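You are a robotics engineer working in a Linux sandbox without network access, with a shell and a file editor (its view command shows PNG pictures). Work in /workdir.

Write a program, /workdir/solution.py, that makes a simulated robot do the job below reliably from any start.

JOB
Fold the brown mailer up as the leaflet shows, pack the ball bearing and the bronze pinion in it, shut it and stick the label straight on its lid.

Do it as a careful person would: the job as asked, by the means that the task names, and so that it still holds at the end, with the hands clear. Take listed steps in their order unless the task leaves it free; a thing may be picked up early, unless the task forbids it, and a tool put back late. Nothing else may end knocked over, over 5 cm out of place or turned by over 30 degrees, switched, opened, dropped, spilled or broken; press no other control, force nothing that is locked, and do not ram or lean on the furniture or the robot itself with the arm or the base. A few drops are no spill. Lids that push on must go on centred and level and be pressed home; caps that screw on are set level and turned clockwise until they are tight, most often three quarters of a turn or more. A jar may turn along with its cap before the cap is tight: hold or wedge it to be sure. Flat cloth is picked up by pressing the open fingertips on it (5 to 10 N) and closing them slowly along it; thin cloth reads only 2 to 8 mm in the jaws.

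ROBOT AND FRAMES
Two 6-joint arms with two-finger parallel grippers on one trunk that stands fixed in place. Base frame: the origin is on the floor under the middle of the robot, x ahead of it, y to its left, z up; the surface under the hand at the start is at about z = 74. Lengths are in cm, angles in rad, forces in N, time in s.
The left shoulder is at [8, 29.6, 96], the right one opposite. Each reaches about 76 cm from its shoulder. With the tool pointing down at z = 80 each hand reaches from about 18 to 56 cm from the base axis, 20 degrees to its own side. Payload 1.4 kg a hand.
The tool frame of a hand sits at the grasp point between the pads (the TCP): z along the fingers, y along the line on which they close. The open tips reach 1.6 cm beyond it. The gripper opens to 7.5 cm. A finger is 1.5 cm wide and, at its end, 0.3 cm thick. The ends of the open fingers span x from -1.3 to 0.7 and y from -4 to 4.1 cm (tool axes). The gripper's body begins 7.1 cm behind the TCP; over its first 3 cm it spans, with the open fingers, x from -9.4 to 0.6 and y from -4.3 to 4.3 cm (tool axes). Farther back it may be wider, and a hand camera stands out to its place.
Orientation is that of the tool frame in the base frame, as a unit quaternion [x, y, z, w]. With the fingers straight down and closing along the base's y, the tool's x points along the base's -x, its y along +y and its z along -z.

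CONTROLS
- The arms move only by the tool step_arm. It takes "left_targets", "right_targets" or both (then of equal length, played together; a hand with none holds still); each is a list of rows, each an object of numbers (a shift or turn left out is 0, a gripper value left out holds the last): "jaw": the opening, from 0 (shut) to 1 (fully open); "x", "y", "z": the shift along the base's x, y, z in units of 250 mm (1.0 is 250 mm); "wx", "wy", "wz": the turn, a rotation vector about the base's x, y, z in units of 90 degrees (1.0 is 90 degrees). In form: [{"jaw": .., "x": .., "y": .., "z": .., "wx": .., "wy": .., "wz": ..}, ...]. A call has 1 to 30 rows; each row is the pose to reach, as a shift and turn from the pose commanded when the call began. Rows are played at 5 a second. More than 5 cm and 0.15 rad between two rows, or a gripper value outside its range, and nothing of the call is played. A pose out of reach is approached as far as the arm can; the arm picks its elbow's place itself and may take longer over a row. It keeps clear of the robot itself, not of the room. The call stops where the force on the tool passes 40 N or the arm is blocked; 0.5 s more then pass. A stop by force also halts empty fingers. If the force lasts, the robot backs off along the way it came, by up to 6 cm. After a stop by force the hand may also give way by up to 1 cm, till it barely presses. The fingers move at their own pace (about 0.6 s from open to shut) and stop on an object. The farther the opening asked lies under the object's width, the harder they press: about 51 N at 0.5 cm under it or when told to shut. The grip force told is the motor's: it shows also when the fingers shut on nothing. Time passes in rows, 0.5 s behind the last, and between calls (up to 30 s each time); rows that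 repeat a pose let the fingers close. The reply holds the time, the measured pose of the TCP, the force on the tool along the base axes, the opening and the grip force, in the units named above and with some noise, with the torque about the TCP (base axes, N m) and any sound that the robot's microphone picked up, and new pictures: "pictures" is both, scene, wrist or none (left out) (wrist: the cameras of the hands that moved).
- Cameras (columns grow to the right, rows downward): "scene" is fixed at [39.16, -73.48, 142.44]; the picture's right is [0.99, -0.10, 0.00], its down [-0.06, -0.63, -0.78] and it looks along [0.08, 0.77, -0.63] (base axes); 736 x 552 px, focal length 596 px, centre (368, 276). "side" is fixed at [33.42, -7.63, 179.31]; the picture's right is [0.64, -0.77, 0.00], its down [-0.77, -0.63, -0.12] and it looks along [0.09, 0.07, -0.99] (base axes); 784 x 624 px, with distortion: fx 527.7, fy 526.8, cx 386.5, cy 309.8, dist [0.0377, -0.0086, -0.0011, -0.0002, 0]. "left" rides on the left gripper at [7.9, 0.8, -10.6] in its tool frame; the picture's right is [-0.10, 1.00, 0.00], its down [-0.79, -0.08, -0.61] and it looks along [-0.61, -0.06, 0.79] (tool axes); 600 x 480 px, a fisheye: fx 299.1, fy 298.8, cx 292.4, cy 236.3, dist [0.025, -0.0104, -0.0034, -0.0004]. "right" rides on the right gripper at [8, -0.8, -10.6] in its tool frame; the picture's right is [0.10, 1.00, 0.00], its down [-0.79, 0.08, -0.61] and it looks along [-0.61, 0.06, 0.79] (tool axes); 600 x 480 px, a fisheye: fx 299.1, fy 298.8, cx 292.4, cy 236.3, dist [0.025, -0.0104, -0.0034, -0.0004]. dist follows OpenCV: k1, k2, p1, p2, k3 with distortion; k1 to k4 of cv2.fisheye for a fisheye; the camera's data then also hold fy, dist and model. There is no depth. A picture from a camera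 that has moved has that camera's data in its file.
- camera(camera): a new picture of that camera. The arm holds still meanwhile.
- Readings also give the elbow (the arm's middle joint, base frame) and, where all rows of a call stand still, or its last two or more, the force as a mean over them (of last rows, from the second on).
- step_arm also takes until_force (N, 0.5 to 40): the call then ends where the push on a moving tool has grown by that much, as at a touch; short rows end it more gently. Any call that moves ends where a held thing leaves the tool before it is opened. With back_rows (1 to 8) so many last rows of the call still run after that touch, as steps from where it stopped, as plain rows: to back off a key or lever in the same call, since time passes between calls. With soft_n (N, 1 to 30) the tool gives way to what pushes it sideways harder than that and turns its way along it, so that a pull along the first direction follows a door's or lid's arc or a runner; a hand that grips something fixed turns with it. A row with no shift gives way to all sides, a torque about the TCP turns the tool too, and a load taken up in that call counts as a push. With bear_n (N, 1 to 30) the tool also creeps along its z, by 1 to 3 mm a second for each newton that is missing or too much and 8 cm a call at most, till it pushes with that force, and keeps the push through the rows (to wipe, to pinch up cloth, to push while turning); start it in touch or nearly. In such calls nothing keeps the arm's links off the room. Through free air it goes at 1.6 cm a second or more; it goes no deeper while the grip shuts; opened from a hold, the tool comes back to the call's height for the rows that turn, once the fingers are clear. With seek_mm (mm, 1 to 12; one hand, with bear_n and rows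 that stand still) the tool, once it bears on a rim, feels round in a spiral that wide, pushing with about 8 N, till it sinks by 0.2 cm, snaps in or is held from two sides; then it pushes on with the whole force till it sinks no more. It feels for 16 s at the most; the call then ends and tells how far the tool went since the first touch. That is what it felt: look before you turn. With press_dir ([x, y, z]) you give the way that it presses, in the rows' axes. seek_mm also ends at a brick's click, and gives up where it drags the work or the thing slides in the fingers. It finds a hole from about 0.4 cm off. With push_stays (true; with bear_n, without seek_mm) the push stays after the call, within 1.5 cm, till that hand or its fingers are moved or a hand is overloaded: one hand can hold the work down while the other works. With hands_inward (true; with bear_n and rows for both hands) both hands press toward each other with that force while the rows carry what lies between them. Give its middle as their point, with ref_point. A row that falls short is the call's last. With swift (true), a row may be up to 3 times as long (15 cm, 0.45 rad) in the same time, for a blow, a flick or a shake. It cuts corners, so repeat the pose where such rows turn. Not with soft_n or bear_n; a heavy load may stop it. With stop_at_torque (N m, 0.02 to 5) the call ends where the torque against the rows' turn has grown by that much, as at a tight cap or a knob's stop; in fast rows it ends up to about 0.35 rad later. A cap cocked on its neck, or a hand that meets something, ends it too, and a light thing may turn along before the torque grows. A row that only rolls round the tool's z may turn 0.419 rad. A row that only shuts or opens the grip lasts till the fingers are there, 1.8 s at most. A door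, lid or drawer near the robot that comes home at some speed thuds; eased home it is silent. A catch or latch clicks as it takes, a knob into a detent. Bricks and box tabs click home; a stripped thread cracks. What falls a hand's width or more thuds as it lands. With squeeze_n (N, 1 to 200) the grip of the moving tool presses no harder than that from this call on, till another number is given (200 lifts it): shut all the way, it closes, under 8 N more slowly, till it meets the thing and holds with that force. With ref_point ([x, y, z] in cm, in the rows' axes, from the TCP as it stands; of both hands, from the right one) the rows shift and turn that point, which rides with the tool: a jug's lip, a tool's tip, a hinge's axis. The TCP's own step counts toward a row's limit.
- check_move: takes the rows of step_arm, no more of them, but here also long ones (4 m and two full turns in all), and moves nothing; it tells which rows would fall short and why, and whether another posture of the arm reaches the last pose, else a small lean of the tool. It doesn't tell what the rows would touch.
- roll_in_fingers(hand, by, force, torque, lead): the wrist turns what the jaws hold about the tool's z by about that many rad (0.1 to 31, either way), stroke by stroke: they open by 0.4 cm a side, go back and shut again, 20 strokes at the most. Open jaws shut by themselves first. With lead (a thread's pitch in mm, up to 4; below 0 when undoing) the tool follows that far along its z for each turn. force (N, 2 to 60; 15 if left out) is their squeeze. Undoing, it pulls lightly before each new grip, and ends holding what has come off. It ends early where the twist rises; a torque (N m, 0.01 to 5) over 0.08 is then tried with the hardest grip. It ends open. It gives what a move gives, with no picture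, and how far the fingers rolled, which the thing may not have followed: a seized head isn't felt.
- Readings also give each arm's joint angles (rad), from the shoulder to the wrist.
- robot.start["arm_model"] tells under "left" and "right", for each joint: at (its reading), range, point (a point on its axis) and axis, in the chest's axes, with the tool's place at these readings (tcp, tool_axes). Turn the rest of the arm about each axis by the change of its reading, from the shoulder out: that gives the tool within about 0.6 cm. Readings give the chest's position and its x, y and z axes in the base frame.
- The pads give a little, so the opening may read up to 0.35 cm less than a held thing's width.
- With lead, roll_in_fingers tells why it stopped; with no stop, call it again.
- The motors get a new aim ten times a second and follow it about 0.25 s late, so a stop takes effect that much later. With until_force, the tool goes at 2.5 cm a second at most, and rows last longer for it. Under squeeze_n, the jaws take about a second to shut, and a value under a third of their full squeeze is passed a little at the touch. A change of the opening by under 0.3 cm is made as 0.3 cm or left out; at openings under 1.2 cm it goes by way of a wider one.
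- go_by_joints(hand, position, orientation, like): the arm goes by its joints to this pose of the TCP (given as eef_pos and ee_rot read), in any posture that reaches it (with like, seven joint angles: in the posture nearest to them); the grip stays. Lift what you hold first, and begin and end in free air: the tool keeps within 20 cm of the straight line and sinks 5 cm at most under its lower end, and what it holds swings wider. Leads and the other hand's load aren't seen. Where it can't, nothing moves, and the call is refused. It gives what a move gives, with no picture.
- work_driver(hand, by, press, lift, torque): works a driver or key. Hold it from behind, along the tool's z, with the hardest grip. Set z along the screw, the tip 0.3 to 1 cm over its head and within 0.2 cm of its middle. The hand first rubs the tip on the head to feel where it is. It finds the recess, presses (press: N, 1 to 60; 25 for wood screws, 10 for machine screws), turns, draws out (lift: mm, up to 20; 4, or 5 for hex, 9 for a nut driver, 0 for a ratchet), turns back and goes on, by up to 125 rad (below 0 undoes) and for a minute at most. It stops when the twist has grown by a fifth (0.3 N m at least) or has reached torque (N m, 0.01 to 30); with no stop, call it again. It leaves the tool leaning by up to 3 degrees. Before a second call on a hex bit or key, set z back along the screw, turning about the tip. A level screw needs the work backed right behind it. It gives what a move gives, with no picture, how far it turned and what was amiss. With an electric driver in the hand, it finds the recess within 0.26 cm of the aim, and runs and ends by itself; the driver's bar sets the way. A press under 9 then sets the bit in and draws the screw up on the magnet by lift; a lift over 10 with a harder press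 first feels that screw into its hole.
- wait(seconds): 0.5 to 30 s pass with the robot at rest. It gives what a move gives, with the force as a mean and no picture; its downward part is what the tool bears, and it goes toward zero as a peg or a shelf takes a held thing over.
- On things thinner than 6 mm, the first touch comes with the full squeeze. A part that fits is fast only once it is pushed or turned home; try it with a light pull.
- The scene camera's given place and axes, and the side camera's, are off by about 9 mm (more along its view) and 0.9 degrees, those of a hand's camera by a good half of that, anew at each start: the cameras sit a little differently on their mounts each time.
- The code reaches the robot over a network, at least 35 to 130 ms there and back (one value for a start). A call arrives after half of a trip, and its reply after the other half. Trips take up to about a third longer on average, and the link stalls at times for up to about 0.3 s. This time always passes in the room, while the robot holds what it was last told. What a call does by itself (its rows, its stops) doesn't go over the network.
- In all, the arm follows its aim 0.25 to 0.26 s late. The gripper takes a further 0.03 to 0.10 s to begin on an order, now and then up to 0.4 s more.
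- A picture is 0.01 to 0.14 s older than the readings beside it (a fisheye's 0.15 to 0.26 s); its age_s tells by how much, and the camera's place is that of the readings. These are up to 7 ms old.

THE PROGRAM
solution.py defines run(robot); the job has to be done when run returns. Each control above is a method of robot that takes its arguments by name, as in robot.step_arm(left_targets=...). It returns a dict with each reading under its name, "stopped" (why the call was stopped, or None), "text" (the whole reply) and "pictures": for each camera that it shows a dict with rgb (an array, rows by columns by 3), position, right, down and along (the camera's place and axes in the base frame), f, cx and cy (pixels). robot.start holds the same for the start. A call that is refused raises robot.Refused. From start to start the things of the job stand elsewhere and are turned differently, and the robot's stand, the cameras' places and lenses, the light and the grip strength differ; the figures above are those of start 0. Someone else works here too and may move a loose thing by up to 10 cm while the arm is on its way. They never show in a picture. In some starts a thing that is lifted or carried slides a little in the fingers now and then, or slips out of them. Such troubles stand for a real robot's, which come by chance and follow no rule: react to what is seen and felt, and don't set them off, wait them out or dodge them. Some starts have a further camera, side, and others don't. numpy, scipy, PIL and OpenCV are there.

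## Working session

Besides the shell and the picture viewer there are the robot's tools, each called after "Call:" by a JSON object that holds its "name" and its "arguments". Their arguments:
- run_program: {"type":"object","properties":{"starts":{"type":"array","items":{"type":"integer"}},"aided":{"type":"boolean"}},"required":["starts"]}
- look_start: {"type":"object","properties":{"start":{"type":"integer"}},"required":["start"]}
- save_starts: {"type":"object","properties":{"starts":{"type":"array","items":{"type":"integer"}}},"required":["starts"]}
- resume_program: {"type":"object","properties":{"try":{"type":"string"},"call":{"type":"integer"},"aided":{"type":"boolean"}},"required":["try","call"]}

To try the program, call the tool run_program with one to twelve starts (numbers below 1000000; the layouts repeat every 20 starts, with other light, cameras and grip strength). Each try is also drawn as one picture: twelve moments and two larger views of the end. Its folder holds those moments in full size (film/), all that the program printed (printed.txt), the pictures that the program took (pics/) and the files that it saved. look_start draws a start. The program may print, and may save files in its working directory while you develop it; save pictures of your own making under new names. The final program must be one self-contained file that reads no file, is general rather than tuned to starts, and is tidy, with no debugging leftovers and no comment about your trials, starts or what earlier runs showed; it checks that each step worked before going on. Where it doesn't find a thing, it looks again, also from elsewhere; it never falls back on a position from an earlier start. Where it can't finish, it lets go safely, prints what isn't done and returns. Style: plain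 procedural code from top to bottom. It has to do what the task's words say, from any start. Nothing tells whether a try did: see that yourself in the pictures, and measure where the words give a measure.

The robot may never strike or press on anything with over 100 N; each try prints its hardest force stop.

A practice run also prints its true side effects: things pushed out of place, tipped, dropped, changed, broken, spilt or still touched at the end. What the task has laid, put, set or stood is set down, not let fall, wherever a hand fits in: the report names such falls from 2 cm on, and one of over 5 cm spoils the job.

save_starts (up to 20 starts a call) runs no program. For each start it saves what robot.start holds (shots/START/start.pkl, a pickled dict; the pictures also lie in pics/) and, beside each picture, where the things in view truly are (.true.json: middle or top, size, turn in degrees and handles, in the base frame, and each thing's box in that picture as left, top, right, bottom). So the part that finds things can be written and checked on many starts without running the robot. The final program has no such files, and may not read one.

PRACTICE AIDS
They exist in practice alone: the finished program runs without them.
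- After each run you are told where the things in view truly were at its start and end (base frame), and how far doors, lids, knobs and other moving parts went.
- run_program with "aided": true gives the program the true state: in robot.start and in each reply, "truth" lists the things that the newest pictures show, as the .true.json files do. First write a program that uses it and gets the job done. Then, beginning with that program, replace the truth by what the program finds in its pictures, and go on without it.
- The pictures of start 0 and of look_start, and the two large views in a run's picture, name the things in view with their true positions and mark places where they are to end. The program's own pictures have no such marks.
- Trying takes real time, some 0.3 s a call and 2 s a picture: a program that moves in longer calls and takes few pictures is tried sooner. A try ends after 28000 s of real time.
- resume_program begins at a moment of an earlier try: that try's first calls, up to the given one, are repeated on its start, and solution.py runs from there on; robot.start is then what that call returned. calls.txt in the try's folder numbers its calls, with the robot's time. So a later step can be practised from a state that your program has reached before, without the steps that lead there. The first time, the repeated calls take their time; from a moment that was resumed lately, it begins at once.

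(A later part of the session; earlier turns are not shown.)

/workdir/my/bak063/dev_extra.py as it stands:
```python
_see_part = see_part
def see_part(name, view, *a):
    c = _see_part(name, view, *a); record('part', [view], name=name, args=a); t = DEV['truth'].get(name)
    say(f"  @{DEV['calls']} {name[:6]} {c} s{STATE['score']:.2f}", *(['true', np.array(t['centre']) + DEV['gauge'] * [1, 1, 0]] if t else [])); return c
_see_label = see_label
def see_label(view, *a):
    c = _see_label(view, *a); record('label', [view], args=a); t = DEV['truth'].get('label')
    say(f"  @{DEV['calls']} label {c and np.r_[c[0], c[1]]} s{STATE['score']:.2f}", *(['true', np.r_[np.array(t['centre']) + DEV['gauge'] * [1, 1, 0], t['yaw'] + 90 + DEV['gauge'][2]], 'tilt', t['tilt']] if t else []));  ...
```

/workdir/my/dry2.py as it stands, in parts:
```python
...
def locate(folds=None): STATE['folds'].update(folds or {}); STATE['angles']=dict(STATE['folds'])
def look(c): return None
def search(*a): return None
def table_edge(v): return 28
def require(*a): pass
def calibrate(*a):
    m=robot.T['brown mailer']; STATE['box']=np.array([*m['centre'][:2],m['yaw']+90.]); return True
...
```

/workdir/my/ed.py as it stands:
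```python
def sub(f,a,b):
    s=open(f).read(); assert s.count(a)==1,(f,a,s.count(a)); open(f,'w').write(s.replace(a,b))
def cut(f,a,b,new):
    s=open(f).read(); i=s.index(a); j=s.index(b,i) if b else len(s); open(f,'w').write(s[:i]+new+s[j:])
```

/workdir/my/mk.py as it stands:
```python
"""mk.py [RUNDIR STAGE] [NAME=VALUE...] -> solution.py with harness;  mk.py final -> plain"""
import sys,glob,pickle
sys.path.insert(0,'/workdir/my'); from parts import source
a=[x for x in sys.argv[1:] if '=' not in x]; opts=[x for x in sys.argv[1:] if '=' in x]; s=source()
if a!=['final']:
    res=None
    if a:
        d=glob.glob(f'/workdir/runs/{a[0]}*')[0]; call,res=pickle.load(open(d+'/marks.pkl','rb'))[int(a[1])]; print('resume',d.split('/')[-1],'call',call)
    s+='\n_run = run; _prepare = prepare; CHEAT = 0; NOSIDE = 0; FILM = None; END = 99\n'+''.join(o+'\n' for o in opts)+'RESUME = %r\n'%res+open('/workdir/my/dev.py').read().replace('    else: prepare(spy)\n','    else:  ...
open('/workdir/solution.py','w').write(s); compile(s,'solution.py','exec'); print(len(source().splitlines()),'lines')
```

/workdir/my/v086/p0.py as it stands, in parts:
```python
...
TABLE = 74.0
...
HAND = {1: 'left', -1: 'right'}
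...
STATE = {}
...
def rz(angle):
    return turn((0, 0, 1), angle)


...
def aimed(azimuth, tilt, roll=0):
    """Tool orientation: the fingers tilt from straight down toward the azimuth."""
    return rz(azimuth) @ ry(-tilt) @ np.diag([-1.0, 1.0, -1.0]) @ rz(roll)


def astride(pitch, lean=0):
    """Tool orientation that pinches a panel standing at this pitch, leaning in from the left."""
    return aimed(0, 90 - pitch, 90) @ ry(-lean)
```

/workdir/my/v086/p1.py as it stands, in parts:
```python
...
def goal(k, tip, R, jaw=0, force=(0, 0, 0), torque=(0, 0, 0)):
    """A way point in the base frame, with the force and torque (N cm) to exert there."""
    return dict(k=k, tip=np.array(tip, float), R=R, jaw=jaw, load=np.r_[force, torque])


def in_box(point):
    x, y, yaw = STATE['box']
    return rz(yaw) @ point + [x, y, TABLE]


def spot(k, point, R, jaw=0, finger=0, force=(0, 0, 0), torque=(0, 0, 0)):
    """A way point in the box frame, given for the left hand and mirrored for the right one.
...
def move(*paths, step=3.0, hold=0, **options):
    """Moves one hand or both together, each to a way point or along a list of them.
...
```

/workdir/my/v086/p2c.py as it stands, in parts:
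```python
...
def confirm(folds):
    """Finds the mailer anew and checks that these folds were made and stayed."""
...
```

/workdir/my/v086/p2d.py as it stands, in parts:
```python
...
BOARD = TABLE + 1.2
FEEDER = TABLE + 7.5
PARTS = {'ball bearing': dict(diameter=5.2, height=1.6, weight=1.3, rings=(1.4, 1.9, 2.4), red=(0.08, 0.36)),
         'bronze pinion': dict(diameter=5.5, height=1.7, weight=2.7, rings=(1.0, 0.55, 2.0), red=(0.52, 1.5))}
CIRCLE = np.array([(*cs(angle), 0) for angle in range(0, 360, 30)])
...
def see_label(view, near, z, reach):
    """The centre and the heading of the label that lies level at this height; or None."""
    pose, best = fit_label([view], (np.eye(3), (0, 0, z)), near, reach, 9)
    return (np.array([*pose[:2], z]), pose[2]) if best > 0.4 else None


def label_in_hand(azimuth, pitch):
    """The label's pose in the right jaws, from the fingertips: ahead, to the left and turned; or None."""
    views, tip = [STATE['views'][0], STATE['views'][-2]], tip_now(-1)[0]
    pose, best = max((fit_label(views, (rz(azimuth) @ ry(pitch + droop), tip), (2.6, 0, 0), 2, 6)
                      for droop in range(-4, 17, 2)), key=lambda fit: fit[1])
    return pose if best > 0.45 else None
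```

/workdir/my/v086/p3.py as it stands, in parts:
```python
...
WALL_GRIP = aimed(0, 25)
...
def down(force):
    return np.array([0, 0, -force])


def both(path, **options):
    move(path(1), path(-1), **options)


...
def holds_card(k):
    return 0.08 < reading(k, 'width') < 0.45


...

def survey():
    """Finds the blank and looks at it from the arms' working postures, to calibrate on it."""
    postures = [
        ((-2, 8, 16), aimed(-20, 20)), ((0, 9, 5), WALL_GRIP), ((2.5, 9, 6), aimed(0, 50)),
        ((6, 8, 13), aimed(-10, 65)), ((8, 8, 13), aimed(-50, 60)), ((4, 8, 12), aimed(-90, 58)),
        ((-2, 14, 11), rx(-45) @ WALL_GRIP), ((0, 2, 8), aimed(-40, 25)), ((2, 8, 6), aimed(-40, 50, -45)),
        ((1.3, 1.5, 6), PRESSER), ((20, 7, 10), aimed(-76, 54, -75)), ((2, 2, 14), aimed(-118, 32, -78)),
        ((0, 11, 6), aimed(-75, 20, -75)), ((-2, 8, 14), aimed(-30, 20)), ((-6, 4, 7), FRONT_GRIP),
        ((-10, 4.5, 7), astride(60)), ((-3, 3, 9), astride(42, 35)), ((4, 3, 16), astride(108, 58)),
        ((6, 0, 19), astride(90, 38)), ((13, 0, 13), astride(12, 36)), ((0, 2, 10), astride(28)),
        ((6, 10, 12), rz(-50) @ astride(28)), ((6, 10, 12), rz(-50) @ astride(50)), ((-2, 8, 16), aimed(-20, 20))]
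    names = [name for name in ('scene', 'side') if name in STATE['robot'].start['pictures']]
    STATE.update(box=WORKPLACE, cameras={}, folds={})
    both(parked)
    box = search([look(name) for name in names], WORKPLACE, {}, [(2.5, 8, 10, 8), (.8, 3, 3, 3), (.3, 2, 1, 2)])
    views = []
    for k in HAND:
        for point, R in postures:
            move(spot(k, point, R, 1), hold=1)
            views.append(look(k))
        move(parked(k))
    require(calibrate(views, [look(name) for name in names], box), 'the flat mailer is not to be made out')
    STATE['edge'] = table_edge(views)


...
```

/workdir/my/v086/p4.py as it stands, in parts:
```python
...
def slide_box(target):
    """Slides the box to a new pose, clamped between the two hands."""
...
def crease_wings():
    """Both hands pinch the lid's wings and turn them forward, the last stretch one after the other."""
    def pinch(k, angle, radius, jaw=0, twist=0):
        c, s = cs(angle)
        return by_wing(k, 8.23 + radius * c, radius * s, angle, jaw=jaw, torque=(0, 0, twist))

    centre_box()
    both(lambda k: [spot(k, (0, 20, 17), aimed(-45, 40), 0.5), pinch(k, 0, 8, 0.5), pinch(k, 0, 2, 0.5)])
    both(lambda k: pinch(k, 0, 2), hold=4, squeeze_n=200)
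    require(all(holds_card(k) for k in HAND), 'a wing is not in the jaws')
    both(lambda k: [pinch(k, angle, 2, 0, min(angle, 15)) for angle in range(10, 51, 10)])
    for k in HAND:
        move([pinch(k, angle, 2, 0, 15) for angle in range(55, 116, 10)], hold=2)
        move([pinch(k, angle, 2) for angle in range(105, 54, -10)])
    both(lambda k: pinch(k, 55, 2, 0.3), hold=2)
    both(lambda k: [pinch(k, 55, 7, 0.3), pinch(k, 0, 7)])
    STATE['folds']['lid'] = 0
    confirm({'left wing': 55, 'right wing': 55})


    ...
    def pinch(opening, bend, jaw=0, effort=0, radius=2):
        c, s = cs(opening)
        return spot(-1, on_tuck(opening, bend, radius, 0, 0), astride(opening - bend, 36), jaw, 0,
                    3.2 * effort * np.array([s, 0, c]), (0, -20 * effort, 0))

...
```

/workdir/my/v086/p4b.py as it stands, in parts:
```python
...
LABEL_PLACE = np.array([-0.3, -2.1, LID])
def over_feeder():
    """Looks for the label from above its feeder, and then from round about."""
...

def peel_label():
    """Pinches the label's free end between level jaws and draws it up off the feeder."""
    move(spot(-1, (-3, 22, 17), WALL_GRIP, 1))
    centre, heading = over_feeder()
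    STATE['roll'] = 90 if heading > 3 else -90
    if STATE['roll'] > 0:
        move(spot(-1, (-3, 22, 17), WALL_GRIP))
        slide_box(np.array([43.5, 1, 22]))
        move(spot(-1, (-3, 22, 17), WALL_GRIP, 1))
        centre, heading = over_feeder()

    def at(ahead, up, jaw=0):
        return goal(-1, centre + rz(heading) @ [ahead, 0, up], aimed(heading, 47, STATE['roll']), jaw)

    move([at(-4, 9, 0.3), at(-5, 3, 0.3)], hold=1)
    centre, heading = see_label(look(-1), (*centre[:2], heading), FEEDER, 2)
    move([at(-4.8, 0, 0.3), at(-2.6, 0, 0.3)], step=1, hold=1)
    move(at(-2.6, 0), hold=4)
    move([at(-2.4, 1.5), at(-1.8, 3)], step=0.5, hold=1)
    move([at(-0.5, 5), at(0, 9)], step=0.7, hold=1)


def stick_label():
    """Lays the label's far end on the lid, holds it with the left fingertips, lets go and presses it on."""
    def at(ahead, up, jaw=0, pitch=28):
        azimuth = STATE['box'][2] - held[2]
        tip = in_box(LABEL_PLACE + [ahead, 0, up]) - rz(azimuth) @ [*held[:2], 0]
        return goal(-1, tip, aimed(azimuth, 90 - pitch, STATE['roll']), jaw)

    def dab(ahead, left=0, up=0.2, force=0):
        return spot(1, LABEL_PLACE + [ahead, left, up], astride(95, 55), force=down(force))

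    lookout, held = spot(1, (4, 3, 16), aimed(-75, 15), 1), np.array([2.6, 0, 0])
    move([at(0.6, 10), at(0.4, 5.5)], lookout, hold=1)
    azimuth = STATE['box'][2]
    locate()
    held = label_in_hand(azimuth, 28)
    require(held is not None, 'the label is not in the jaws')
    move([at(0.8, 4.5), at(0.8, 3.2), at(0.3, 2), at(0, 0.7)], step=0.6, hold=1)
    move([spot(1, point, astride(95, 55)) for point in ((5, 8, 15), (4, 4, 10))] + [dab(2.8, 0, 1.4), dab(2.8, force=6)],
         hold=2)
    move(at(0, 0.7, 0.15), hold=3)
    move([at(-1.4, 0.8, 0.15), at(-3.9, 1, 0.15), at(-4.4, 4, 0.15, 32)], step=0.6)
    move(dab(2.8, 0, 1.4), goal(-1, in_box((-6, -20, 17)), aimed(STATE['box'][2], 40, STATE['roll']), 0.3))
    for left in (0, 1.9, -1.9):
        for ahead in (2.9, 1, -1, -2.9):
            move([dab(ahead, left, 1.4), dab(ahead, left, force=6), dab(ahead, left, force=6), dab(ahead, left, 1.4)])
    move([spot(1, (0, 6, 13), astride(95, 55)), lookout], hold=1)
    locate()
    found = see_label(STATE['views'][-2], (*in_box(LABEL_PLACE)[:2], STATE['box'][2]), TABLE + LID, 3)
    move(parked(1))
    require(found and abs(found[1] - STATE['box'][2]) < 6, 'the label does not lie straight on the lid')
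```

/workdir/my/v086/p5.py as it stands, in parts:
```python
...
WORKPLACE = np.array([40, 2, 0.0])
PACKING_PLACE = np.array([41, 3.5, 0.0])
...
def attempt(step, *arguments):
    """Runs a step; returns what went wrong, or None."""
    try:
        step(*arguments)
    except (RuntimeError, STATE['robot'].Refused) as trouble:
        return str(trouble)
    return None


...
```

```bash
cd /workdir/my; cat p2.py
```

```text
# ---------------------------------------------------------------- the mailer's shape

def make_panels():
    """Each panel's parent, hinge point, hinge axis and outline on the flat blank."""
    def mirrored(points):
        return [(u, -v) for u, v in points[::-1]]

    middle = {
        'base': (None, 0, 0, [(-5.9, 9.33), (5.9, 9.33)]),
        'front': ('base', -5.9, 1, [(-11, .01), (-11.3, .8), (-12, 1.15), (-12, 9), (-5.9, 9)]),
        'back': ('base', 5.9, -1, [(5.9, 9), (11.96, 9)]),
        'lid': ('back', 11.96, -1, [(11.96, 8.23), (23.4, 8.23)]),
        'tuck': ('lid', 23.4, -1, [(23.4, 7.7), (26.7, 7.7), (27.8, 7.4), (28.6, 6.6), (28.9, 5.5)])}
    sides = {
        'front ear': ('front', 9, [(-11.8, 9), (-11.6, 12), (-10.2, 14.3), (-6.2, 14.3), (-6.2, 9)]),
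        'back ear': ('back', 9, [(6.2, 9), (6.2, 14.3), (10.2, 14.3), (11.6, 12), (11.8, 9)]),
        'outer wall': ('base', 9.33, [(-6, 9.33), (-6, 15.44), (6, 15.44), (6, 9.33)]),
        'wall top': ('outer wall', 15.44, [(-5.65, 15.44), (-5.65, 16.11), (5.65, 16.11), (5.65, 15.44)]),
        'inner wall': ('wall top', 16.11, [(-5.65, 16.11), (-5.3, 22), (5.3, 22), (5.65, 16.11)]),
        'wing': ('lid', 8.23, [(12.3, 8.23), (12.9, 9.8), (14.3, 11.4), (17.1, 13.4), (21.1, 13.4),
                               (22.8, 8.23)])}
    panels = {name: (parent, (u, 0, 0), (0, sign, 0), half + mirrored(half))
              for name, (parent, u, sign, half) in middle.items()}
    for k, side in HAND.items():
        for name, (parent, v, outline) in sides.items():
            parent = parent if parent in middle else f'{side} {parent}'
            panels[f'{side} {name}'] = (parent, (0, k * v, 0), (k, 0, 0), outline if k > 0 else mirrored(outline))
    return panels


def rim_points(outline, step=0.5):
    corners = np.array(outline, float)
    points = []
    for a, b in zip(corners, np.roll(corners, -1, 0)):
        count = max(1, round(np.linalg.norm(b - a) / step))
        points += [a + (b - a) * i / count for i in range(count)]
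    return np.array(points)


def face_points(outline, step=1.2):
    grid = np.mgrid[-12.3:29:step, -21.6:22:step].reshape(2, -1).T
    return grid[[cv2.pointPolygonTest(np.float32(outline), tuple(p), False) > 0 for p in grid]]


PANELS = make_panels()
RIMS = {name: rim_points(panel[3]) for name, panel in PANELS.items()}
FACES = {name: face_points(panel[3]) for name, panel in PANELS.items()}


def frames(box, folds):
    """For each panel, the turn and shift that take it from the flat blank to its place."""
    placed = {'base': (rz(box[2]), np.array([box[0], box[1], TABLE + CARD / 2]))}
    for name, (parent, point, axis, _) in PANELS.items():
        if parent:
            R, t = placed[parent]
            fold = turn(axis, folds.get(name, 0))
            placed[name] = (R @ fold, t + R @ (point - fold @ point))
    return placed


def place(frame, points):
    return points @ frame[0][:, :2].T + frame[1]


# ---------------------------------------------------------------- pictures

def tints(rgb):
    """How much redder and how much yellower each pixel is than the green table top."""
    r, g, b = np.moveaxis(np.log(np.float32(rgb) + 6), -1, 0)
    table = (r - g < -0.07) & (g - b > 0.08) & (rgb[..., 1] > 60)
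    return [tint - (np.median(tint[table]) if table.any() else usual) for tint, usual in ((r - g, -.18), (g - b, .26))]


def lightness(view):
    return np.log(np.float32(view['rgb']).mean(2) + 6)


def make_view(picture):
    """A picture with its camera and with masks of the table top and of brown card."""
    view = {key: picture.get(key) for key in ('f', 'cx', 'cy', 'dist', 'model')}
    view['fy'] = picture.get('fy') or picture['f']
    view['p'] = np.array(picture['position'], float)
    view['R'] = Rotation.from_matrix(np.array([picture[key] for key in ('right', 'down', 'along')]).T).as_matrix()
    rgb = view['rgb'] = cv2.GaussianBlur(np.uint8(picture['rgb']), (0, 0), 0.8)
    red, yellow = tints(rgb)
    view['table'] = (red < 0.11) & (yellow > -0.12) & (rgb[..., 1] > 30)
    view['card'] = (red > 0.28) & (red < 0.75) & (yellow > -0.02)
    return view


def project(view, points):
    x, y, z = np.moveaxis((points - view['p']) @ view['R'], -1, 0)
    k = view['dist']
    if view['model'] == 'fisheye':
        r = np.maximum(np.hypot(x, y), 1e-9)
        t = np.arctan2(r, z)
        s = np.minimum(t, 1.2) ** 2
        scale = t * (1 + s * (k[0] + s * (k[1] + s * (k[2] + s * k[3])))) / r
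        x, y = x * scale, y * scale
    else:
        x, y = x / z, y / z
        if k is not None:
            s = np.minimum(x * x + y * y, 2)
            scale = 1 + s * (k[0] + s * (k[1] + s * k[4]))
            x, y = (x * scale + 2 * k[2] * x * y + k[3] * (s + 2 * x * x),
                    y * scale + 2 * k[3] * x * y + k[2] * (s + 2 * y * y))
    return np.stack([view['cx'] + view['f'] * x, view['cy'] + view['fy'] * y], -1)


def sample(image, pixels):
    pixels = np.asarray(pixels, 'f4')
    values = cv2.remap(np.asarray(image, 'f4'), pixels.reshape(len(pixels), -1, 2), None, cv2.INTER_LINEAR)
    return values.reshape(pixels.shape[:-1] + image.shape[2:])


def silhouette(view, placed):
    mask = np.zeros(view['card'].shape, np.uint8)
    for name, frame in placed.items():
        for side in (-0.5, 0.5):
            pixels = project(view, place(frame, RIMS[name]) + side * CARD * frame[0][:, 2])
            cv2.fillPoly(mask, [np.int32(pixels * 16)], 1, shift=4)
    return mask.astype('f4')


def slopes(view, points, normals):
    """How far each point's image moves along its normal per cm that the point moves."""
    moved = project(view, points[:, None] + 0.01 * np.eye(3)) - project(view, points)[:, None]
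    return (moved * normals[:, None]).sum(-1) / 0.01


def strongest(response, offsets, reach, least):
    """For each row of responses, the offset of the best peak near zero, and whether there is one."""
    weighed = response * np.exp(-0.5 * (offsets / reach) ** 2)
    rows, best = np.arange(len(response)), np.clip(weighed.argmax(1), 1, len(offsets) - 2)
    before, peak, after = (response[rows, best + i] for i in (-1, 0, 1))
    shift = np.clip(0.5 * (before - after) / np.minimum(before - 2 * peak + after, -1e-6), -1, 1)
    return offsets[best] + shift * (offsets[1] - offsets[0]), weighed[rows, best] > least


def card_edges(view, placed, reach):
    """Matches the mailer's silhouette with edges between card and table, up to reach pixels away.

    Returns the matched points, their panels, their slopes and how far outward each edge lies.
    """
    owner = np.repeat(np.arange(len(RIMS)), [len(rim) for rim in RIMS.values()])
    a = np.concatenate([place(placed[name], rim) for name, rim in RIMS.items()])
    b = np.concatenate([place(placed[name], np.roll(rim, -1, 0)) for name, rim in RIMS.items()])
    faces = np.array([frame[0][:, 2] for frame in placed.values()])[owner]
    points, along = (a + b) / 2, project(view, b) - project(view, a)
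    length = np.linalg.norm(along, axis=1)
    normals = along[:, ::-1] * [1, -1] / np.maximum(length, 1e-9)[:, None]
    mask, pixels = silhouette(view, placed), project(view, points)
    gap = np.abs((slopes(view, points, normals) * faces).sum(1))[:, None] * CARD / 2 + 1.6
    ahead, behind = (sample(mask, pixels + side * gap * normals) for side in (1, -1))
    normals *= np.sign(behind - ahead)[:, None]
    points += faces * np.sign((slopes(view, points, normals) * faces).sum(1))[:, None] * CARD / 2
    keep = (np.minimum(ahead, behind) < 0.3) & (np.maximum(ahead, behind) > 0.7) & (length > 0.3)
    if not keep.any():
        return points[keep], owner[keep], points[keep], length[keep]
    points, normals, owner = points[keep], normals[keep], owner[keep]
    offsets = np.arange(-reach - 5, reach + 5.1, 0.5)
    line = project(view, points)[:, None] + offsets[:, None] * normals[:, None]
    rgb, card, table = (sample(view[key], line) for key in ('rgb', 'card', 'table'))
    warm = rgb[..., 0] - rgb[..., 1]
    response = (warm[:, 4:-8] - warm[:, 8:-4]) * (card[:, :-12] > 0.3) * (table[:, 12:] > 0.3)
    errors, found = strongest(response, offsets[6:-6], reach, 7)
    return points[found], owner[found], slopes(view, points, normals)[found], errors[found]


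def robust_step(jacobian, errors, scale, prior, pull=0):
    """A least-squares step that ignores outliers; also its information matrix and the weights."""
    step = np.zeros(jacobian.shape[1])
    for widen in (4, 3, 2, 1, 1, 1):
        weights = 1 / (1 + ((errors - jacobian @ step) / (scale * widen)) ** 2) ** 2
        information = (jacobian.T * weights) @ jacobian
        step = np.linalg.solve(information + prior, (jacobian.T * weights) @ errors + pull)
    return step, information, weights


def align(view, placed, reaches):
    """Moves the view's camera till the mailer's outline fits; returns how well that fixes the camera."""
    for reach in reaches:
        points, _, slope, errors = card_edges(view, placed, reach)
        jacobian = -np.c_[slope, np.cross(points - view['p'], slope)]
        step, information, weights = robust_step(jacobian, errors, max(reach / 4, 0.8),
                                                 np.diag([1, 1, 1, 100, 100, 100]) * reach)
        view['p'], view['R'] = view['p'] + step[:3], matrix(step[3:]) @ view['R']
    return information, weights.sum()


def scan(score, cloud, pose, rounds):
    """The level pose near the given one at which a cloud of points scores best, and that score."""
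    for shift, count, angle, turns in rounds:
        grid = np.mgrid[-count:count + 1, -count:count + 1, 0:1].reshape(3, -1).T * shift + [pose[0], pose[1], 0]
        best = []
        for yaw in pose[2] + np.arange(-turns, turns + 1) * angle:
            scores = score(grid[:, None] + cloud @ rz(yaw).T)
            best.append((scores.max(), *grid[scores.argmax(), :2], yaw))
        top, *pose = max(best)
    return np.array(pose), top


def search(views, box, folds, rounds):
    """The pose near box at which the mailer covers the most card and the least table."""
    def score(points):
        return sum(sample(merit, project(view, points)).mean(1) for view, merit in zip(views, merits))

    merits = [np.float32(0.5 * view['card'] - view['table']) for view in views]
    placed = frames((0, 0, 0), folds)
    return scan(score, np.concatenate([place(placed[name], face) for name, face in FACES.items()]), box, rounds)[0]
```

```bash
cd /workdir/runs; grep 'seen [lr]w' 082_*/full.txt | sed 's/.*start//; s/.full.txt: *seen//' | tr '\n' ';'; echo; grep -B1 ' n\(41\|84\|85\) ' 07[4-9]_*/full.txt 08*/full.txt | grep '@' | cut -c1-150
```

```text
1021 lw 61 want 55 true 54;1021 rw 55 want 55 true 55;1021 lw 95 want 95 true 92;1021 rw 101 want 95 true 93;10214 lw 64 want 55 true 54;10214 rw 58 want 55 true 55;10214 lw 92 want 95 true 93;10214 rw 98 want 95 true 93;11235 lw 55 want 55 true 55;11235 rw 52 want 55 true 54;11235 lw 98 want 95 true 92;11235 rw 89 want 95 true 92;13279 lw 55 want 55 true 54;13279 rw 61 want 55 true 56;13279 lw 92 want 95 true 92;13279 rw 92 want 95 true 92;36 lw 55 want 55 true 53;36 rw 58 want 55 true 56;36 lw 95 want 95 true 93;36 rw 92 want 95 true 93;8172 lw 49 want 55 true 54;8172 rw 43 want 55 true 54;8172 lw 95 want 95 true 92;8172 rw 104 want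 95 true 92;9193 lw 55 want 55 true 53;9193 rw 55 want 55 true 57;9193 lw 95 want 95 true 92;9193 rw 95 want 95 true 93;
085_start3066/full.txt:  @188 box [36.8  4.  -2.1] moved [-0.1  0.   0.5] n84 ERR [-0.1  0.1  0.8] [36.8  3.8 -2.9] t0 rfe=87 rbe=86 BA=67 | 
086_start12257/full.txt:  @255 box [37.4 11.3  0.1] moved [0.2 0.8 0.1] n41 ERR [0.2 0.3 0. ] [37.2 11.   0.1] t1  | 
086_start8172/full.txt:  @261 box [37.3 10.9  0.7] moved [0.3 0.4 0.7] n85 ERR [-0.1 -0.   0.3] [37.4 10.9  0.4] t0  | 
```

```bash
cd /workdir/my; cat > e6.py <<'E'
from ed import *
sub('p3.py', '''def survey():
''', '''def find_blank():
    """The flat blank's rough pose, and the fixed cameras' views that show it."""
    views = [look(name) for name in ('scene', 'side') if name in STATE['robot'].start['pictures']]
    return search(views, WORKPLACE, {}, [(2.5, 8, 10, 8), (.8, 3, 3, 3), (.3, 2, 1, 2)]), views


def survey():
''')
sub('p3.py', '''    names = [name for name in ('scene', 'side') if name in STATE['robot'].start['pictures']]
''', '')
sub('p3.py', '''    box = search([look(name) for name in names], WORKPLACE, {}, [(2.5, 8, 10, 8), (.8, 3, 3, 3), (.3, 2, 1, 2)])
    views = []
''', '''    before, views = find_blank()[0], []
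''')
sub('p3.py', '''    require(calibrate(views, [look(name) for name in names], box), 'the flat mailer is not to be made out')
''', '''    box, fixed_views = find_blank()
    require(np.all(np.abs(box - before) < [1, 1, 3.5]), 'the mailer was moved meanwhile')
    require(calibrate(views, fixed_views, box), 'the flat mailer is not to be made out')
''')
sub('p4.py', '''    both(lambda k: [spot(k, (0, 20, 17), aimed(-45, 40), 0.5), pinch(k, 0, 8, 0.5), pinch(k, 0, 2, 0.5)])
    both(lambda k: pinch(k, 0, 2), hold=4, squeeze_n=200)
    require(all(holds_card(k) for k in HAND), 'a wing is not in the jaws')
    both(lambda k: [pinch(k, angle, 2, 0, min(angle, 15)) for angle in range(10, 51, 10)])
''', '''    now = {k: STATE['folds'].get(f'{HAND[k]} wing', 0) for k in HAND}
    both(lambda k: [spot(k, (0, 20, 17), aimed(-45, 40), 0.5), pinch(k, now[k], 8, 0.5), pinch(k, now[k], 2, 0.5)])
    both(lambda k: pinch(k, now[k], 2), hold=4, squeeze_n=200)
    require(all(holds_card(k) for k in HAND), 'a wing is not in the jaws')
    both(lambda k: [pinch(k, max(angle, now[k]), 2, 0, min(angle, 15)) for angle in range(10, 51, 10)])
''')
sub('p4.py', "confirm({'left wing': 55, 'right wing': 55})", "confirm({'left wing': 51, 'right wing': 51})")
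sub('p5.py', "except (RuntimeError, STATE['robot'].Refused)", "except (RuntimeError, ValueError, STATE['robot'].Refused)")
cut('p4b.py', 'def peel_label():', '    move([at(0.8, 4.5)', '''def carrying(ahead, up, jaw=0, pitch=28):
    """A way point that brings the label in the right jaws so far from its place on the lid."""
    azimuth = STATE['box'][2] - STATE['held'][2]
    tip = in_box(LABEL_PLACE + [ahead, 0, up]) - rz(azimuth) @ [*STATE['held'][:2], 0]
    return goal(-1, tip, aimed(azimuth, 90 - pitch, STATE['roll']), jaw)


def lookout():
    return spot(1, (4, 3, 16), aimed(-75, 15), 1)


def peel_label():
    """Pinches the label's free end, draws it up off the feeder and sees over the lid how it sits in the jaws.

    Where the feeder calls for the wrist to be rolled over, the box is first turned to suit that.
    """
    def at(ahead, up, jaw=0):
        return goal(-1, centre + rz(heading) @ [ahead, 0, up], aimed(heading, 47, STATE['roll']), jaw)

    move(spot(-1, (-3, 22, 17), WALL_GRIP, 1))
    centre, heading = over_feeder()
    STATE.update(roll=90 if heading > 3 else -90, held=LABEL_HELD)
    if STATE['roll'] > 0:
        move(spot(-1, (-3, 22, 17), WALL_GRIP))
        slide_box(PACKING_PLACE + [2.5, -2.5, 22])
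        move(spot(-1, (-3, 22, 17), WALL_GRIP, 1))
        centre, heading = over_feeder()
    move([at(-4, 9, 0.3), at(-5, 3, 0.3)], hold=1)
    found = see_label(look(-1), (*centre[:2], heading), FEEDER, 2)
    require(found, 'the label is no longer where it was seen')
    centre, heading = found
    move([at(-4.8, 0, 0.3), at(-2.6, 0, 0.3)], step=1, hold=1)
    move(at(-2.6, 0), hold=4)
    move([at(-2.4, 1.5), at(-1.8, 3)], step=0.5, hold=1)
    move([at(-0.5, 5), at(0, 9)], step=0.7, hold=1)
    move([carrying(0.6, 10), carrying(0.4, 5.5)], lookout(), hold=1)
    azimuth = STATE['box'][2]
    locate()
    STATE['held'] = label_in_hand(azimuth, 28)
    require(STATE['held'] is not None, 'the label is not in the jaws')


def stick_label():
    """Lays the label's far end on the lid, holds it with the left fingertips, lets go and presses it on."""
    def dab(ahead, left=0, up=0.2, force=0):
        return spot(1, LABEL_PLACE + [ahead, left, up], astride(95, 55), force=down(force))

''')
s=open('p4b.py').read(); i=s.index('def stick_label'); import re
s=s[:i]+re.sub(r'\bat\(', 'carrying(', s[i:]).replace('lookout]','lookout()]'); open('p4b.py','w').write(s)
sub('p2d.py', "(2.6, 0, 0), 2, 6)", "LABEL_HELD, 2, 6)")
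sub('p2d.py', "FEEDER = TABLE + 7.5\n", "FEEDER = TABLE + 7.5\nLABEL_HELD = (2.6, 0, 0)\n")
E
python3 e6.py; sed -n '/^def stick_label/,$p' p4b.py; sed -i 's/^def search(\*a): return None/def search(*a): return np.zeros(3)/' dry2.py; python3 dry2.py 0 "usecal(2)"; ls ../runs/083_start20317/pics | head -8; ls ../runs/083_start20317/pics | grep -c png; cat ../runs/083_start20317/pics/$(ls ../runs/083_start20317/pics | grep json | head -1) | head -c 600
```

```text
def stick_label():
    """Lays the label's far end on the lid, holds it with the left fingertips, lets go and presses it on."""
    def dab(ahead, left=0, up=0.2, force=0):
        return spot(1, LABEL_PLACE + [ahead, left, up], astride(95, 55), force=down(force))

    move([carrying(0.8, 4.5), carrying(0.8, 3.2), carrying(0.3, 2), carrying(0, 0.7)], step=0.6, hold=1)
    move([spot(1, point, astride(95, 55)) for point in ((5, 8, 15), (4, 4, 10))] + [dab(2.8, 0, 1.4), dab(2.8, force=6)],
         hold=2)
    move(carrying(0, 0.7, 0.15), hold=3)
    move([carrying(-1.4, 0.8, 0.15), carrying(-3.9, 1, 0.15), carrying(-4.4, 4, 0.15, 32)], step=0.6)
    move(dab(2.8, 0, 1.4), goal(-1, in_box((-6, -20, 17)), aimed(STATE['box'][2], 40, STATE['roll']), 0.3))
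    for left in (0, 1.9, -1.9):
        for ahead in (2.9, 1, -1, -2.9):
            move([dab(ahead, left, 1.4), dab(ahead, left, force=6), dab(ahead, left, force=6), dab(ahead, left, 1.4)])
    move([spot(1, (0, 6, 13), astride(95, 55)), lookout()], hold=1)
    locate()
    found = see_label(STATE['views'][-2], (*in_box(LABEL_PLACE)[:2], STATE['box'][2]), TABLE + LID, 3)
    move(parked(1))
    require(found and abs(found[1] - STATE['box'][2]) < 6, 'the label does not lie straight on the lid')
1 crease the back wall right table -6.5 58 plate
2 fold the front wall right table -3.9 65 plate
9 fold the right wall right table -0.6 166 plate
16 peel the label right feeder 0.6 242 fp row 0 [ 45.4 -36.2  82.7] [ 51.2 -30.9  77.7]
calls 264
000_left.json
000_left.png
000_right.json
000_right.png
000_scene.json
000_scene.png
000_side.json
000_side.png
183
{"position": [15.62, 49.96, 112.85], "right": [0.0956, 0.9953, 0.0116], "down": [0.7891, -0.0829, 0.6087], "along": [0.6068, -0.0491, -0.7934], "f": 299.1, "cx": 292.4, "cy": 236.3, "fy": 298.8, "dist": [0.025, -0.0104, -0.0034, -0.0004], "model": "fisheye", "age_s": 0.208}
```

```bash
cd /workdir/my; python3 mk.py final; wc -l ../solution.py; awk 'length>125' ../solution.py | wc -l; sed -n 1,330p ../solution.py
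```

```text
1423 lines
1423 ../solution.py
0
"""Folds the brown mailer, packs the bearing and the pinion, shuts it and labels it.

Lengths are in cm, forces in N and angles in degrees, joint angles aside. The box frame sits in the
middle of the mailer's base: u points to the lid, v to the left and z up from the table.
"""
import re

import cv2
import numpy as np
from scipy.optimize import least_squares
from scipy.spatial.transform import Rotation

TABLE = 74.0
CARD = 0.28
HAND = {1: 'left', -1: 'right'}
MIRROR = np.diag([1.0, -1.0, 1.0])

STATE = {}
ARM = {}


# ---------------------------------------------------------------- geometry

def cs(angle):
    return np.cos(np.radians(angle)), np.sin(np.radians(angle))


def turn(axis, angle):
    c, s = cs(angle)
    K = np.array([[0, -axis[2], axis[1]], [axis[2], 0, -axis[0]], [-axis[1], axis[0], 0]])
    return np.eye(3) + s * K + (1 - c) * K @ K


def rx(angle):
    return turn((1, 0, 0), angle)


def ry(angle):
    return turn((0, 1, 0), angle)


def rz(angle):
    return turn((0, 0, 1), angle)


def rotvec(R):
    return Rotation.from_matrix(R).as_rotvec()


def matrix(vector):
    return cv2.Rodrigues(np.asarray(vector, float))[0]


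def blend(x, knots, rows):
    return np.array([np.interp(x, knots, column) for column in np.array(rows, float).T])


def aimed(azimuth, tilt, roll=0):
    """Tool orientation: the fingers tilt from straight down toward the azimuth."""
    return rz(azimuth) @ ry(-tilt) @ np.diag([-1.0, 1.0, -1.0]) @ rz(roll)


def astride(pitch, lean=0):
    """Tool orientation that pinches a panel standing at this pitch, leaning in from the left."""
    return aimed(0, 90 - pitch, 90) @ ry(-lean)


# ---------------------------------------------------------------- the arms

JOINTS = [0, 1, 3, 4, 5, 6]
TIP = np.array([0.1, 0, 1.6])
STIFFNESS = np.array([8000, 8000, 8000, 1000, 1000, 1000])
FRICTION = np.radians([.25, .75, .57, .48, .42, .36])
PLAY = np.radians([.25, .05, .05, .04, .08, .02])
# An arm's errors: six joint offsets, then shift and turn of its shoulder and of its camera.
ERROR_MEAN = np.array([-.5, 1.4, -.8, 1.5, 0, 0] + [0, 0, 0, 0, -.7, 0] + [0] * 6)
ERROR_SPREAD = np.array([3.0] * 6 + [.3, .3, .3, .5, .5, .2] + [.4] * 6)


def require(condition, trouble):
    if not condition:
        raise RuntimeError(trouble)


def load_arm(start, k):
    given = start['arm_model'][HAND[k]]
    chest = np.array(start['chest position'])
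    at, limits, points, axes = (np.array(given[key])[JOINTS] for key in ('at', 'range', 'point', 'axis'))
    model = dict(at=at, limits=limits, points=points + chest, axes=axes / np.linalg.norm(axes, axis=1)[:, None],
                 tcp=given['tcp'] + chest, R=Rotation.from_matrix(np.array(given['tool_axes']).T).as_matrix())
    ARM[k] = dict(nominal=model, errors=ERROR_MEAN, real=corrected(model, ERROR_MEAN), jaw=1.0)
    resync(k, unsure=False)


def corrected(model, errors):
    tilt, shoulder = matrix(np.radians(errors[9:12])), model['points'][0]
    shift = shoulder - tilt @ shoulder + errors[6:9]
    return dict(model, at=model['at'] - np.radians(errors[:6]), points=model['points'] @ tilt.T + shift,
                axes=model['axes'] @ tilt.T, tcp=tilt @ model['tcp'] + shift, R=tilt @ model['R'])


def forward(model, q):
    """The TCP and the tool's orientation, and each joint's point and axis."""
    R, t, points, axes = np.eye(3), np.zeros(3), [], []
    for point, axis, angle in zip(model['points'], model['axes'], q - model['at']):
        points.append(R @ point + t)
        axes.append(R @ axis)
        R = R @ matrix(axis * angle)
        t = points[-1] - R @ point
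    return R @ model['tcp'] + t, R @ model['R'], np.array(points), np.array(axes)


def inverse(model, tip, R, q):
    """The joint angles near q that bring the fingertips to a pose, and by how much they miss it.

    At a joint's limit the orientation gives way sooner than the position.
    """
    low, high = (model['limits'] + [0.06, -0.06]).T
    for _ in range(25):
        tcp, now, points, axes = forward(model, q)
        miss = np.r_[tip - tcp - now @ TIP, 6 * rotvec(R @ now.T)]
        if np.linalg.norm(miss) < 3e-3:
            break
        jacobian = np.vstack([np.cross(axes, tcp + now @ TIP - points).T, 6 * axes.T])
        for _ in range(2):
            change = np.linalg.solve(jacobian.T @ jacobian + 0.2 * np.eye(6), jacobian.T @ miss)
            jacobian[:, ((q <= low) & (change < 0)) | ((q >= high) & (change > 0))] = 0
        q = np.clip(q + change * 0.4 / max(0.4, np.abs(change).max()), low, high)
    return q, np.linalg.norm(miss)


def reading(k, name):
    return STATE['reply'][f'{HAND[k]}_{name}']


def joints(k):
    return np.array(reading(k, 'joint angles'))[JOINTS]


def resync(k, unsure):
    ARM[k].update(command=joints(k), aim=joints(k), way=np.zeros(6), load=np.zeros(6), unsure=unsure)


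def tip_pose(k, q):
    tcp, R = forward(ARM[k]['real'], q)[:2]
    return tcp + R @ TIP, R


def tip_now(k):
    return tip_pose(k, joints(k) - ARM[k]['way'] * PLAY)


def shortfall(k):
    return np.linalg.norm(tip_now(k)[0] - tip_pose(k, ARM[k]['aim'])[0])


def yielding(model, q, load):
    """How far the soft joints must be driven past q for the fingertips to exert this load."""
    tcp, R, points, axes = forward(model, q)
    return (np.cross(axes, tcp + R @ TIP - points) @ load[:3] + axes @ load[3:]) / STIFFNESS


def goal(k, tip, R, jaw=0, force=(0, 0, 0), torque=(0, 0, 0)):
    """A way point in the base frame, with the force and torque (N cm) to exert there."""
    return dict(k=k, tip=np.array(tip, float), R=R, jaw=jaw, load=np.r_[force, torque])


def in_box(point):
    x, y, yaw = STATE['box']
    return rz(yaw) @ point + [x, y, TABLE]


def spot(k, point, R, jaw=0, finger=0, force=(0, 0, 0), torque=(0, 0, 0)):
    """A way point in the box frame, given for the left hand and mirrored for the right one.

    With finger at 1 or -1, that fingertip goes to the point instead of the middle of the jaws.
    """
    lever = R[:, 1] * finger * 3.75 * jaw
    point, torque = point - lever, torque + np.cross(lever, force)
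    if k < 0:
        point, force, torque, R = MIRROR @ point, MIRROR @ force, -MIRROR @ torque, MIRROR @ R @ MIRROR
    yaw = rz(STATE['box'][2])
    return goal(k, in_box(point), yaw @ R, jaw, yaw @ force, yaw @ torque)


def plan(paths, step):
    """Each hand's states along its way points, with commands that lead by friction and load."""
    states = {path[0]['k']: [] for path in paths}
    last = {k: dict(ARM[k], **dict(zip(('tip', 'R'), tip_pose(k, ARM[k]['aim'])))) for k in states}
    for index in range(max(map(len, paths))):
        legs = [(last[path[0]['k']], path[min(index, len(path) - 1)]) for path in paths]
        count = int(np.ceil(max(max(np.linalg.norm(b['tip'] - a['tip']) / step - 0.01, 1,
                                    np.linalg.norm(rotvec(b['R'] @ a['R'].T)) / 0.11,
                                    np.linalg.norm((b['load'] - a['load'])[:3]) / 5) for a, b in legs)))
        for a, b in legs:
            k, aim, way = b['k'], a['aim'], a['way']
            for part in np.arange(1, count + 1) / count:
                tip, load, jaw = (a[key] + (b[key] - a[key]) * part for key in ('tip', 'load', 'jaw'))
                q, _ = inverse(ARM[k]['real'], tip, matrix(rotvec(b['R'] @ a['R'].T) * part) @ a['R'], aim)
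                aim, way = q, np.clip(way + (q - aim) / np.radians(0.4), -1, 1)
                command = aim + way * (FRICTION + PLAY) + yielding(ARM[k]['real'], aim, load)
                states[k].append(dict(aim=aim, way=way, command=command, load=load, jaw=jaw))
            last[k] = dict(b, aim=aim, way=way)
    return states


def make_rows(states, first, pace):
    """The rows of one call from this state on, and for each row the state that it leads to."""
    rows, leads = {k: [] for k in states}, []
    origin = {k: forward(ARM[k]['nominal'], ARM[k]['command']) for k in states}
    for index in range(first, max(map(len, states.values()))):
        legs = {k: (states[k][index - 1]['command'] if index > first else ARM[k]['command'],
                    states[k][index]['command']) for k in states}
        ends = [[forward(ARM[k]['nominal'], q) for q in leg] for k, leg in legs.items()]
        count = 1 + int(max(max(np.linalg.norm(b[0] - a[0]) / pace, np.linalg.norm(rotvec(b[1] @ a[1].T)) / 0.135)
                            for a, b in ends))
        if len(leads) + count > 30:
            break
        leads += [index] * count
        for k, (a, b) in legs.items():
            for part in np.arange(1, count + 1) / count:
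                tcp, R = forward(ARM[k]['nominal'], a + (b - a) * part)[:2]
                values = *(tcp - origin[k][0]) / 25, *rotvec(R @ origin[k][1].T) / (np.pi / 2), \
                    np.clip(states[k][index]['jaw'], 0, 1)
                rows[k].append(dict(zip(('x', 'y', 'z', 'wx', 'wy', 'wz', 'jaw'), map(float, values))))
    return rows, leads


def move(*paths, step=3.0, hold=0, **options):
    """Moves one hand or both together, each to a way point or along a list of them.

    A stop or a pose out of reach alters the commands; how they then stand shows next in free air.
    After a first stop by force the rest is tried slowly; a second one ends the step.
    """
    states = plan([path if isinstance(path, list) else [path] for path in paths], step)
    for k in states:
        states[k] += states[k][-1:] * hold
    index, pace, count = 0, 4.3, max(map(len, states.values()))
    while index < count:
        rows, leads = make_rows(states, index, pace)
        reply = STATE['reply'] = STATE['robot'].step_arm(**{f'{HAND[k]}_targets': rows[k] for k in rows}, **options)
        STATE['sounds'] += reply.get('heard') or ''
        trouble = reply['stopped'] or next((reply[key] for key in reply if 'out of reach' in key), None)
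        row = re.search(r'row (\d+)', trouble or '')
        index = leads[min(len(leads), int(row.group(1))) - 1] if row else leads[-1]
        if reply['stopped']:
            for k in HAND:
                states.setdefault(k, [{key: ARM[k][key] for key in ('aim', 'way', 'command', 'load', 'jaw')}] * count)
                resync(k, unsure=True)
            options.pop('squeeze_n', None)
            if 'until_force' in options:
                return
            if 'left the tool' not in trouble:
                require(row and 'force' in trouble and pace > 1, f'the arm stopped ({trouble})')
                pace = 0.7
            continue
        for k in states:
            arm = ARM[k]
            arm.update(states[k][index])
            short = any(key.startswith(f'{HAND[k]} hand out of reach') for key in reply)
            free = not arm['load'].any() and tip_now(k)[0][2] > TABLE + 7
            if free and shortfall(k) < 0.45:
                arm['unsure'] = False
            if short or free and arm['unsure']:
                arm.update(aim=joints(k), command=arm['command'] + joints(k) - arm['aim'], unsure=True)
        index += 1


# ---------------------------------------------------------------- the mailer's shape

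def make_panels():
    """Each panel's parent, hinge point, hinge axis and outline on the flat blank."""
    def mirrored(points):
        return [(u, -v) for u, v in points[::-1]]

    middle = {
        'base': (None, 0, 0, [(-5.9, 9.33), (5.9, 9.33)]),
        'front': ('base', -5.9, 1, [(-11, .01), (-11.3, .8), (-12, 1.15), (-12, 9), (-5.9, 9)]),
        'back': ('base', 5.9, -1, [(5.9, 9), (11.96, 9)]),
        'lid': ('back', 11.96, -1, [(11.96, 8.23), (23.4, 8.23)]),
        'tuck': ('lid', 23.4, -1, [(23.4, 7.7), (26.7, 7.7), (27.8, 7.4), (28.6, 6.6), (28.9, 5.5)])}
    sides = {
        'front ear': ('front', 9, [(-11.8, 9), (-11.6, 12), (-10.2, 14.3), (-6.2, 14.3), (-6.2, 9)]),
        'back ear': ('back', 9, [(6.2, 9), (6.2, 14.3), (10.2, 14.3), (11.6, 12), (11.8, 9)]),
        'outer wall': ('base', 9.33, [(-6, 9.33), (-6, 15.44), (6, 15.44), (6, 9.33)]),
        'wall top': ('outer wall', 15.44, [(-5.65, 15.44), (-5.65, 16.11), (5.65, 16.11), (5.65, 15.44)]),
        'inner wall': ('wall top', 16.11, [(-5.65, 16.11), (-5.3, 22), (5.3, 22), (5.65, 16.11)]),
        'wing': ('lid', 8.23, [(12.3, 8.23), (12.9, 9.8), (14.3, 11.4), (17.1, 13.4), (21.1, 13.4),
                               (22.8, 8.23)])}
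    panels = {name: (parent, (u, 0, 0), (0, sign, 0), half + mirrored(half))
              for name, (parent, u, sign, half) in middle.items()}
    for k, side in HAND.items():
        for name, (parent, v, outline) in sides.items():
            parent = parent if parent in middle else f'{side} {parent}'
            panels[f'{side} {name}'] = (parent, (0, k * v, 0), (k, 0, 0), outline if k > 0 else mirrored(outline))
    return panels


def rim_points(outline, step=0.5):
    corners = np.array(outline, float)
    points = []
    for a, b in zip(corners, np.roll(corners, -1, 0)):
        count = max(1, round(np.linalg.norm(b - a) / step))
        points += [a + (b - a) * i / count for i in range(count)]
    return np.array(points)


def face_points(outline, step=1.2):
    grid = np.mgrid[-12.3:29:step, -21.6:22:step].reshape(2, -1).T
    return grid[[cv2.pointPolygonTest(np.float32(outline), tuple(p), False) > 0 for p in grid]]


PANELS = make_panels()
RIMS = {name: rim_points(panel[3]) for name, panel in PANELS.items()}
FACES = {name: face_points(panel[3]) for name, panel in PANELS.items()}


def frames(box, folds):
    """For each panel, the turn and shift that take it from the flat blank to its place."""
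    placed = {'base': (rz(box[2]), np.array([box[0], box[1], TABLE + CARD / 2]))}
    for name, (parent, point, axis, _) in PANELS.items():
        if parent:
            R, t = placed[parent]
            fold = turn(axis, folds.get(name, 0))
            placed[name] = (R @ fold, t + R @ (point - fold @ point))
    return placed


def place(frame, points):
    return points @ frame[0][:, :2].T + frame[1]
```

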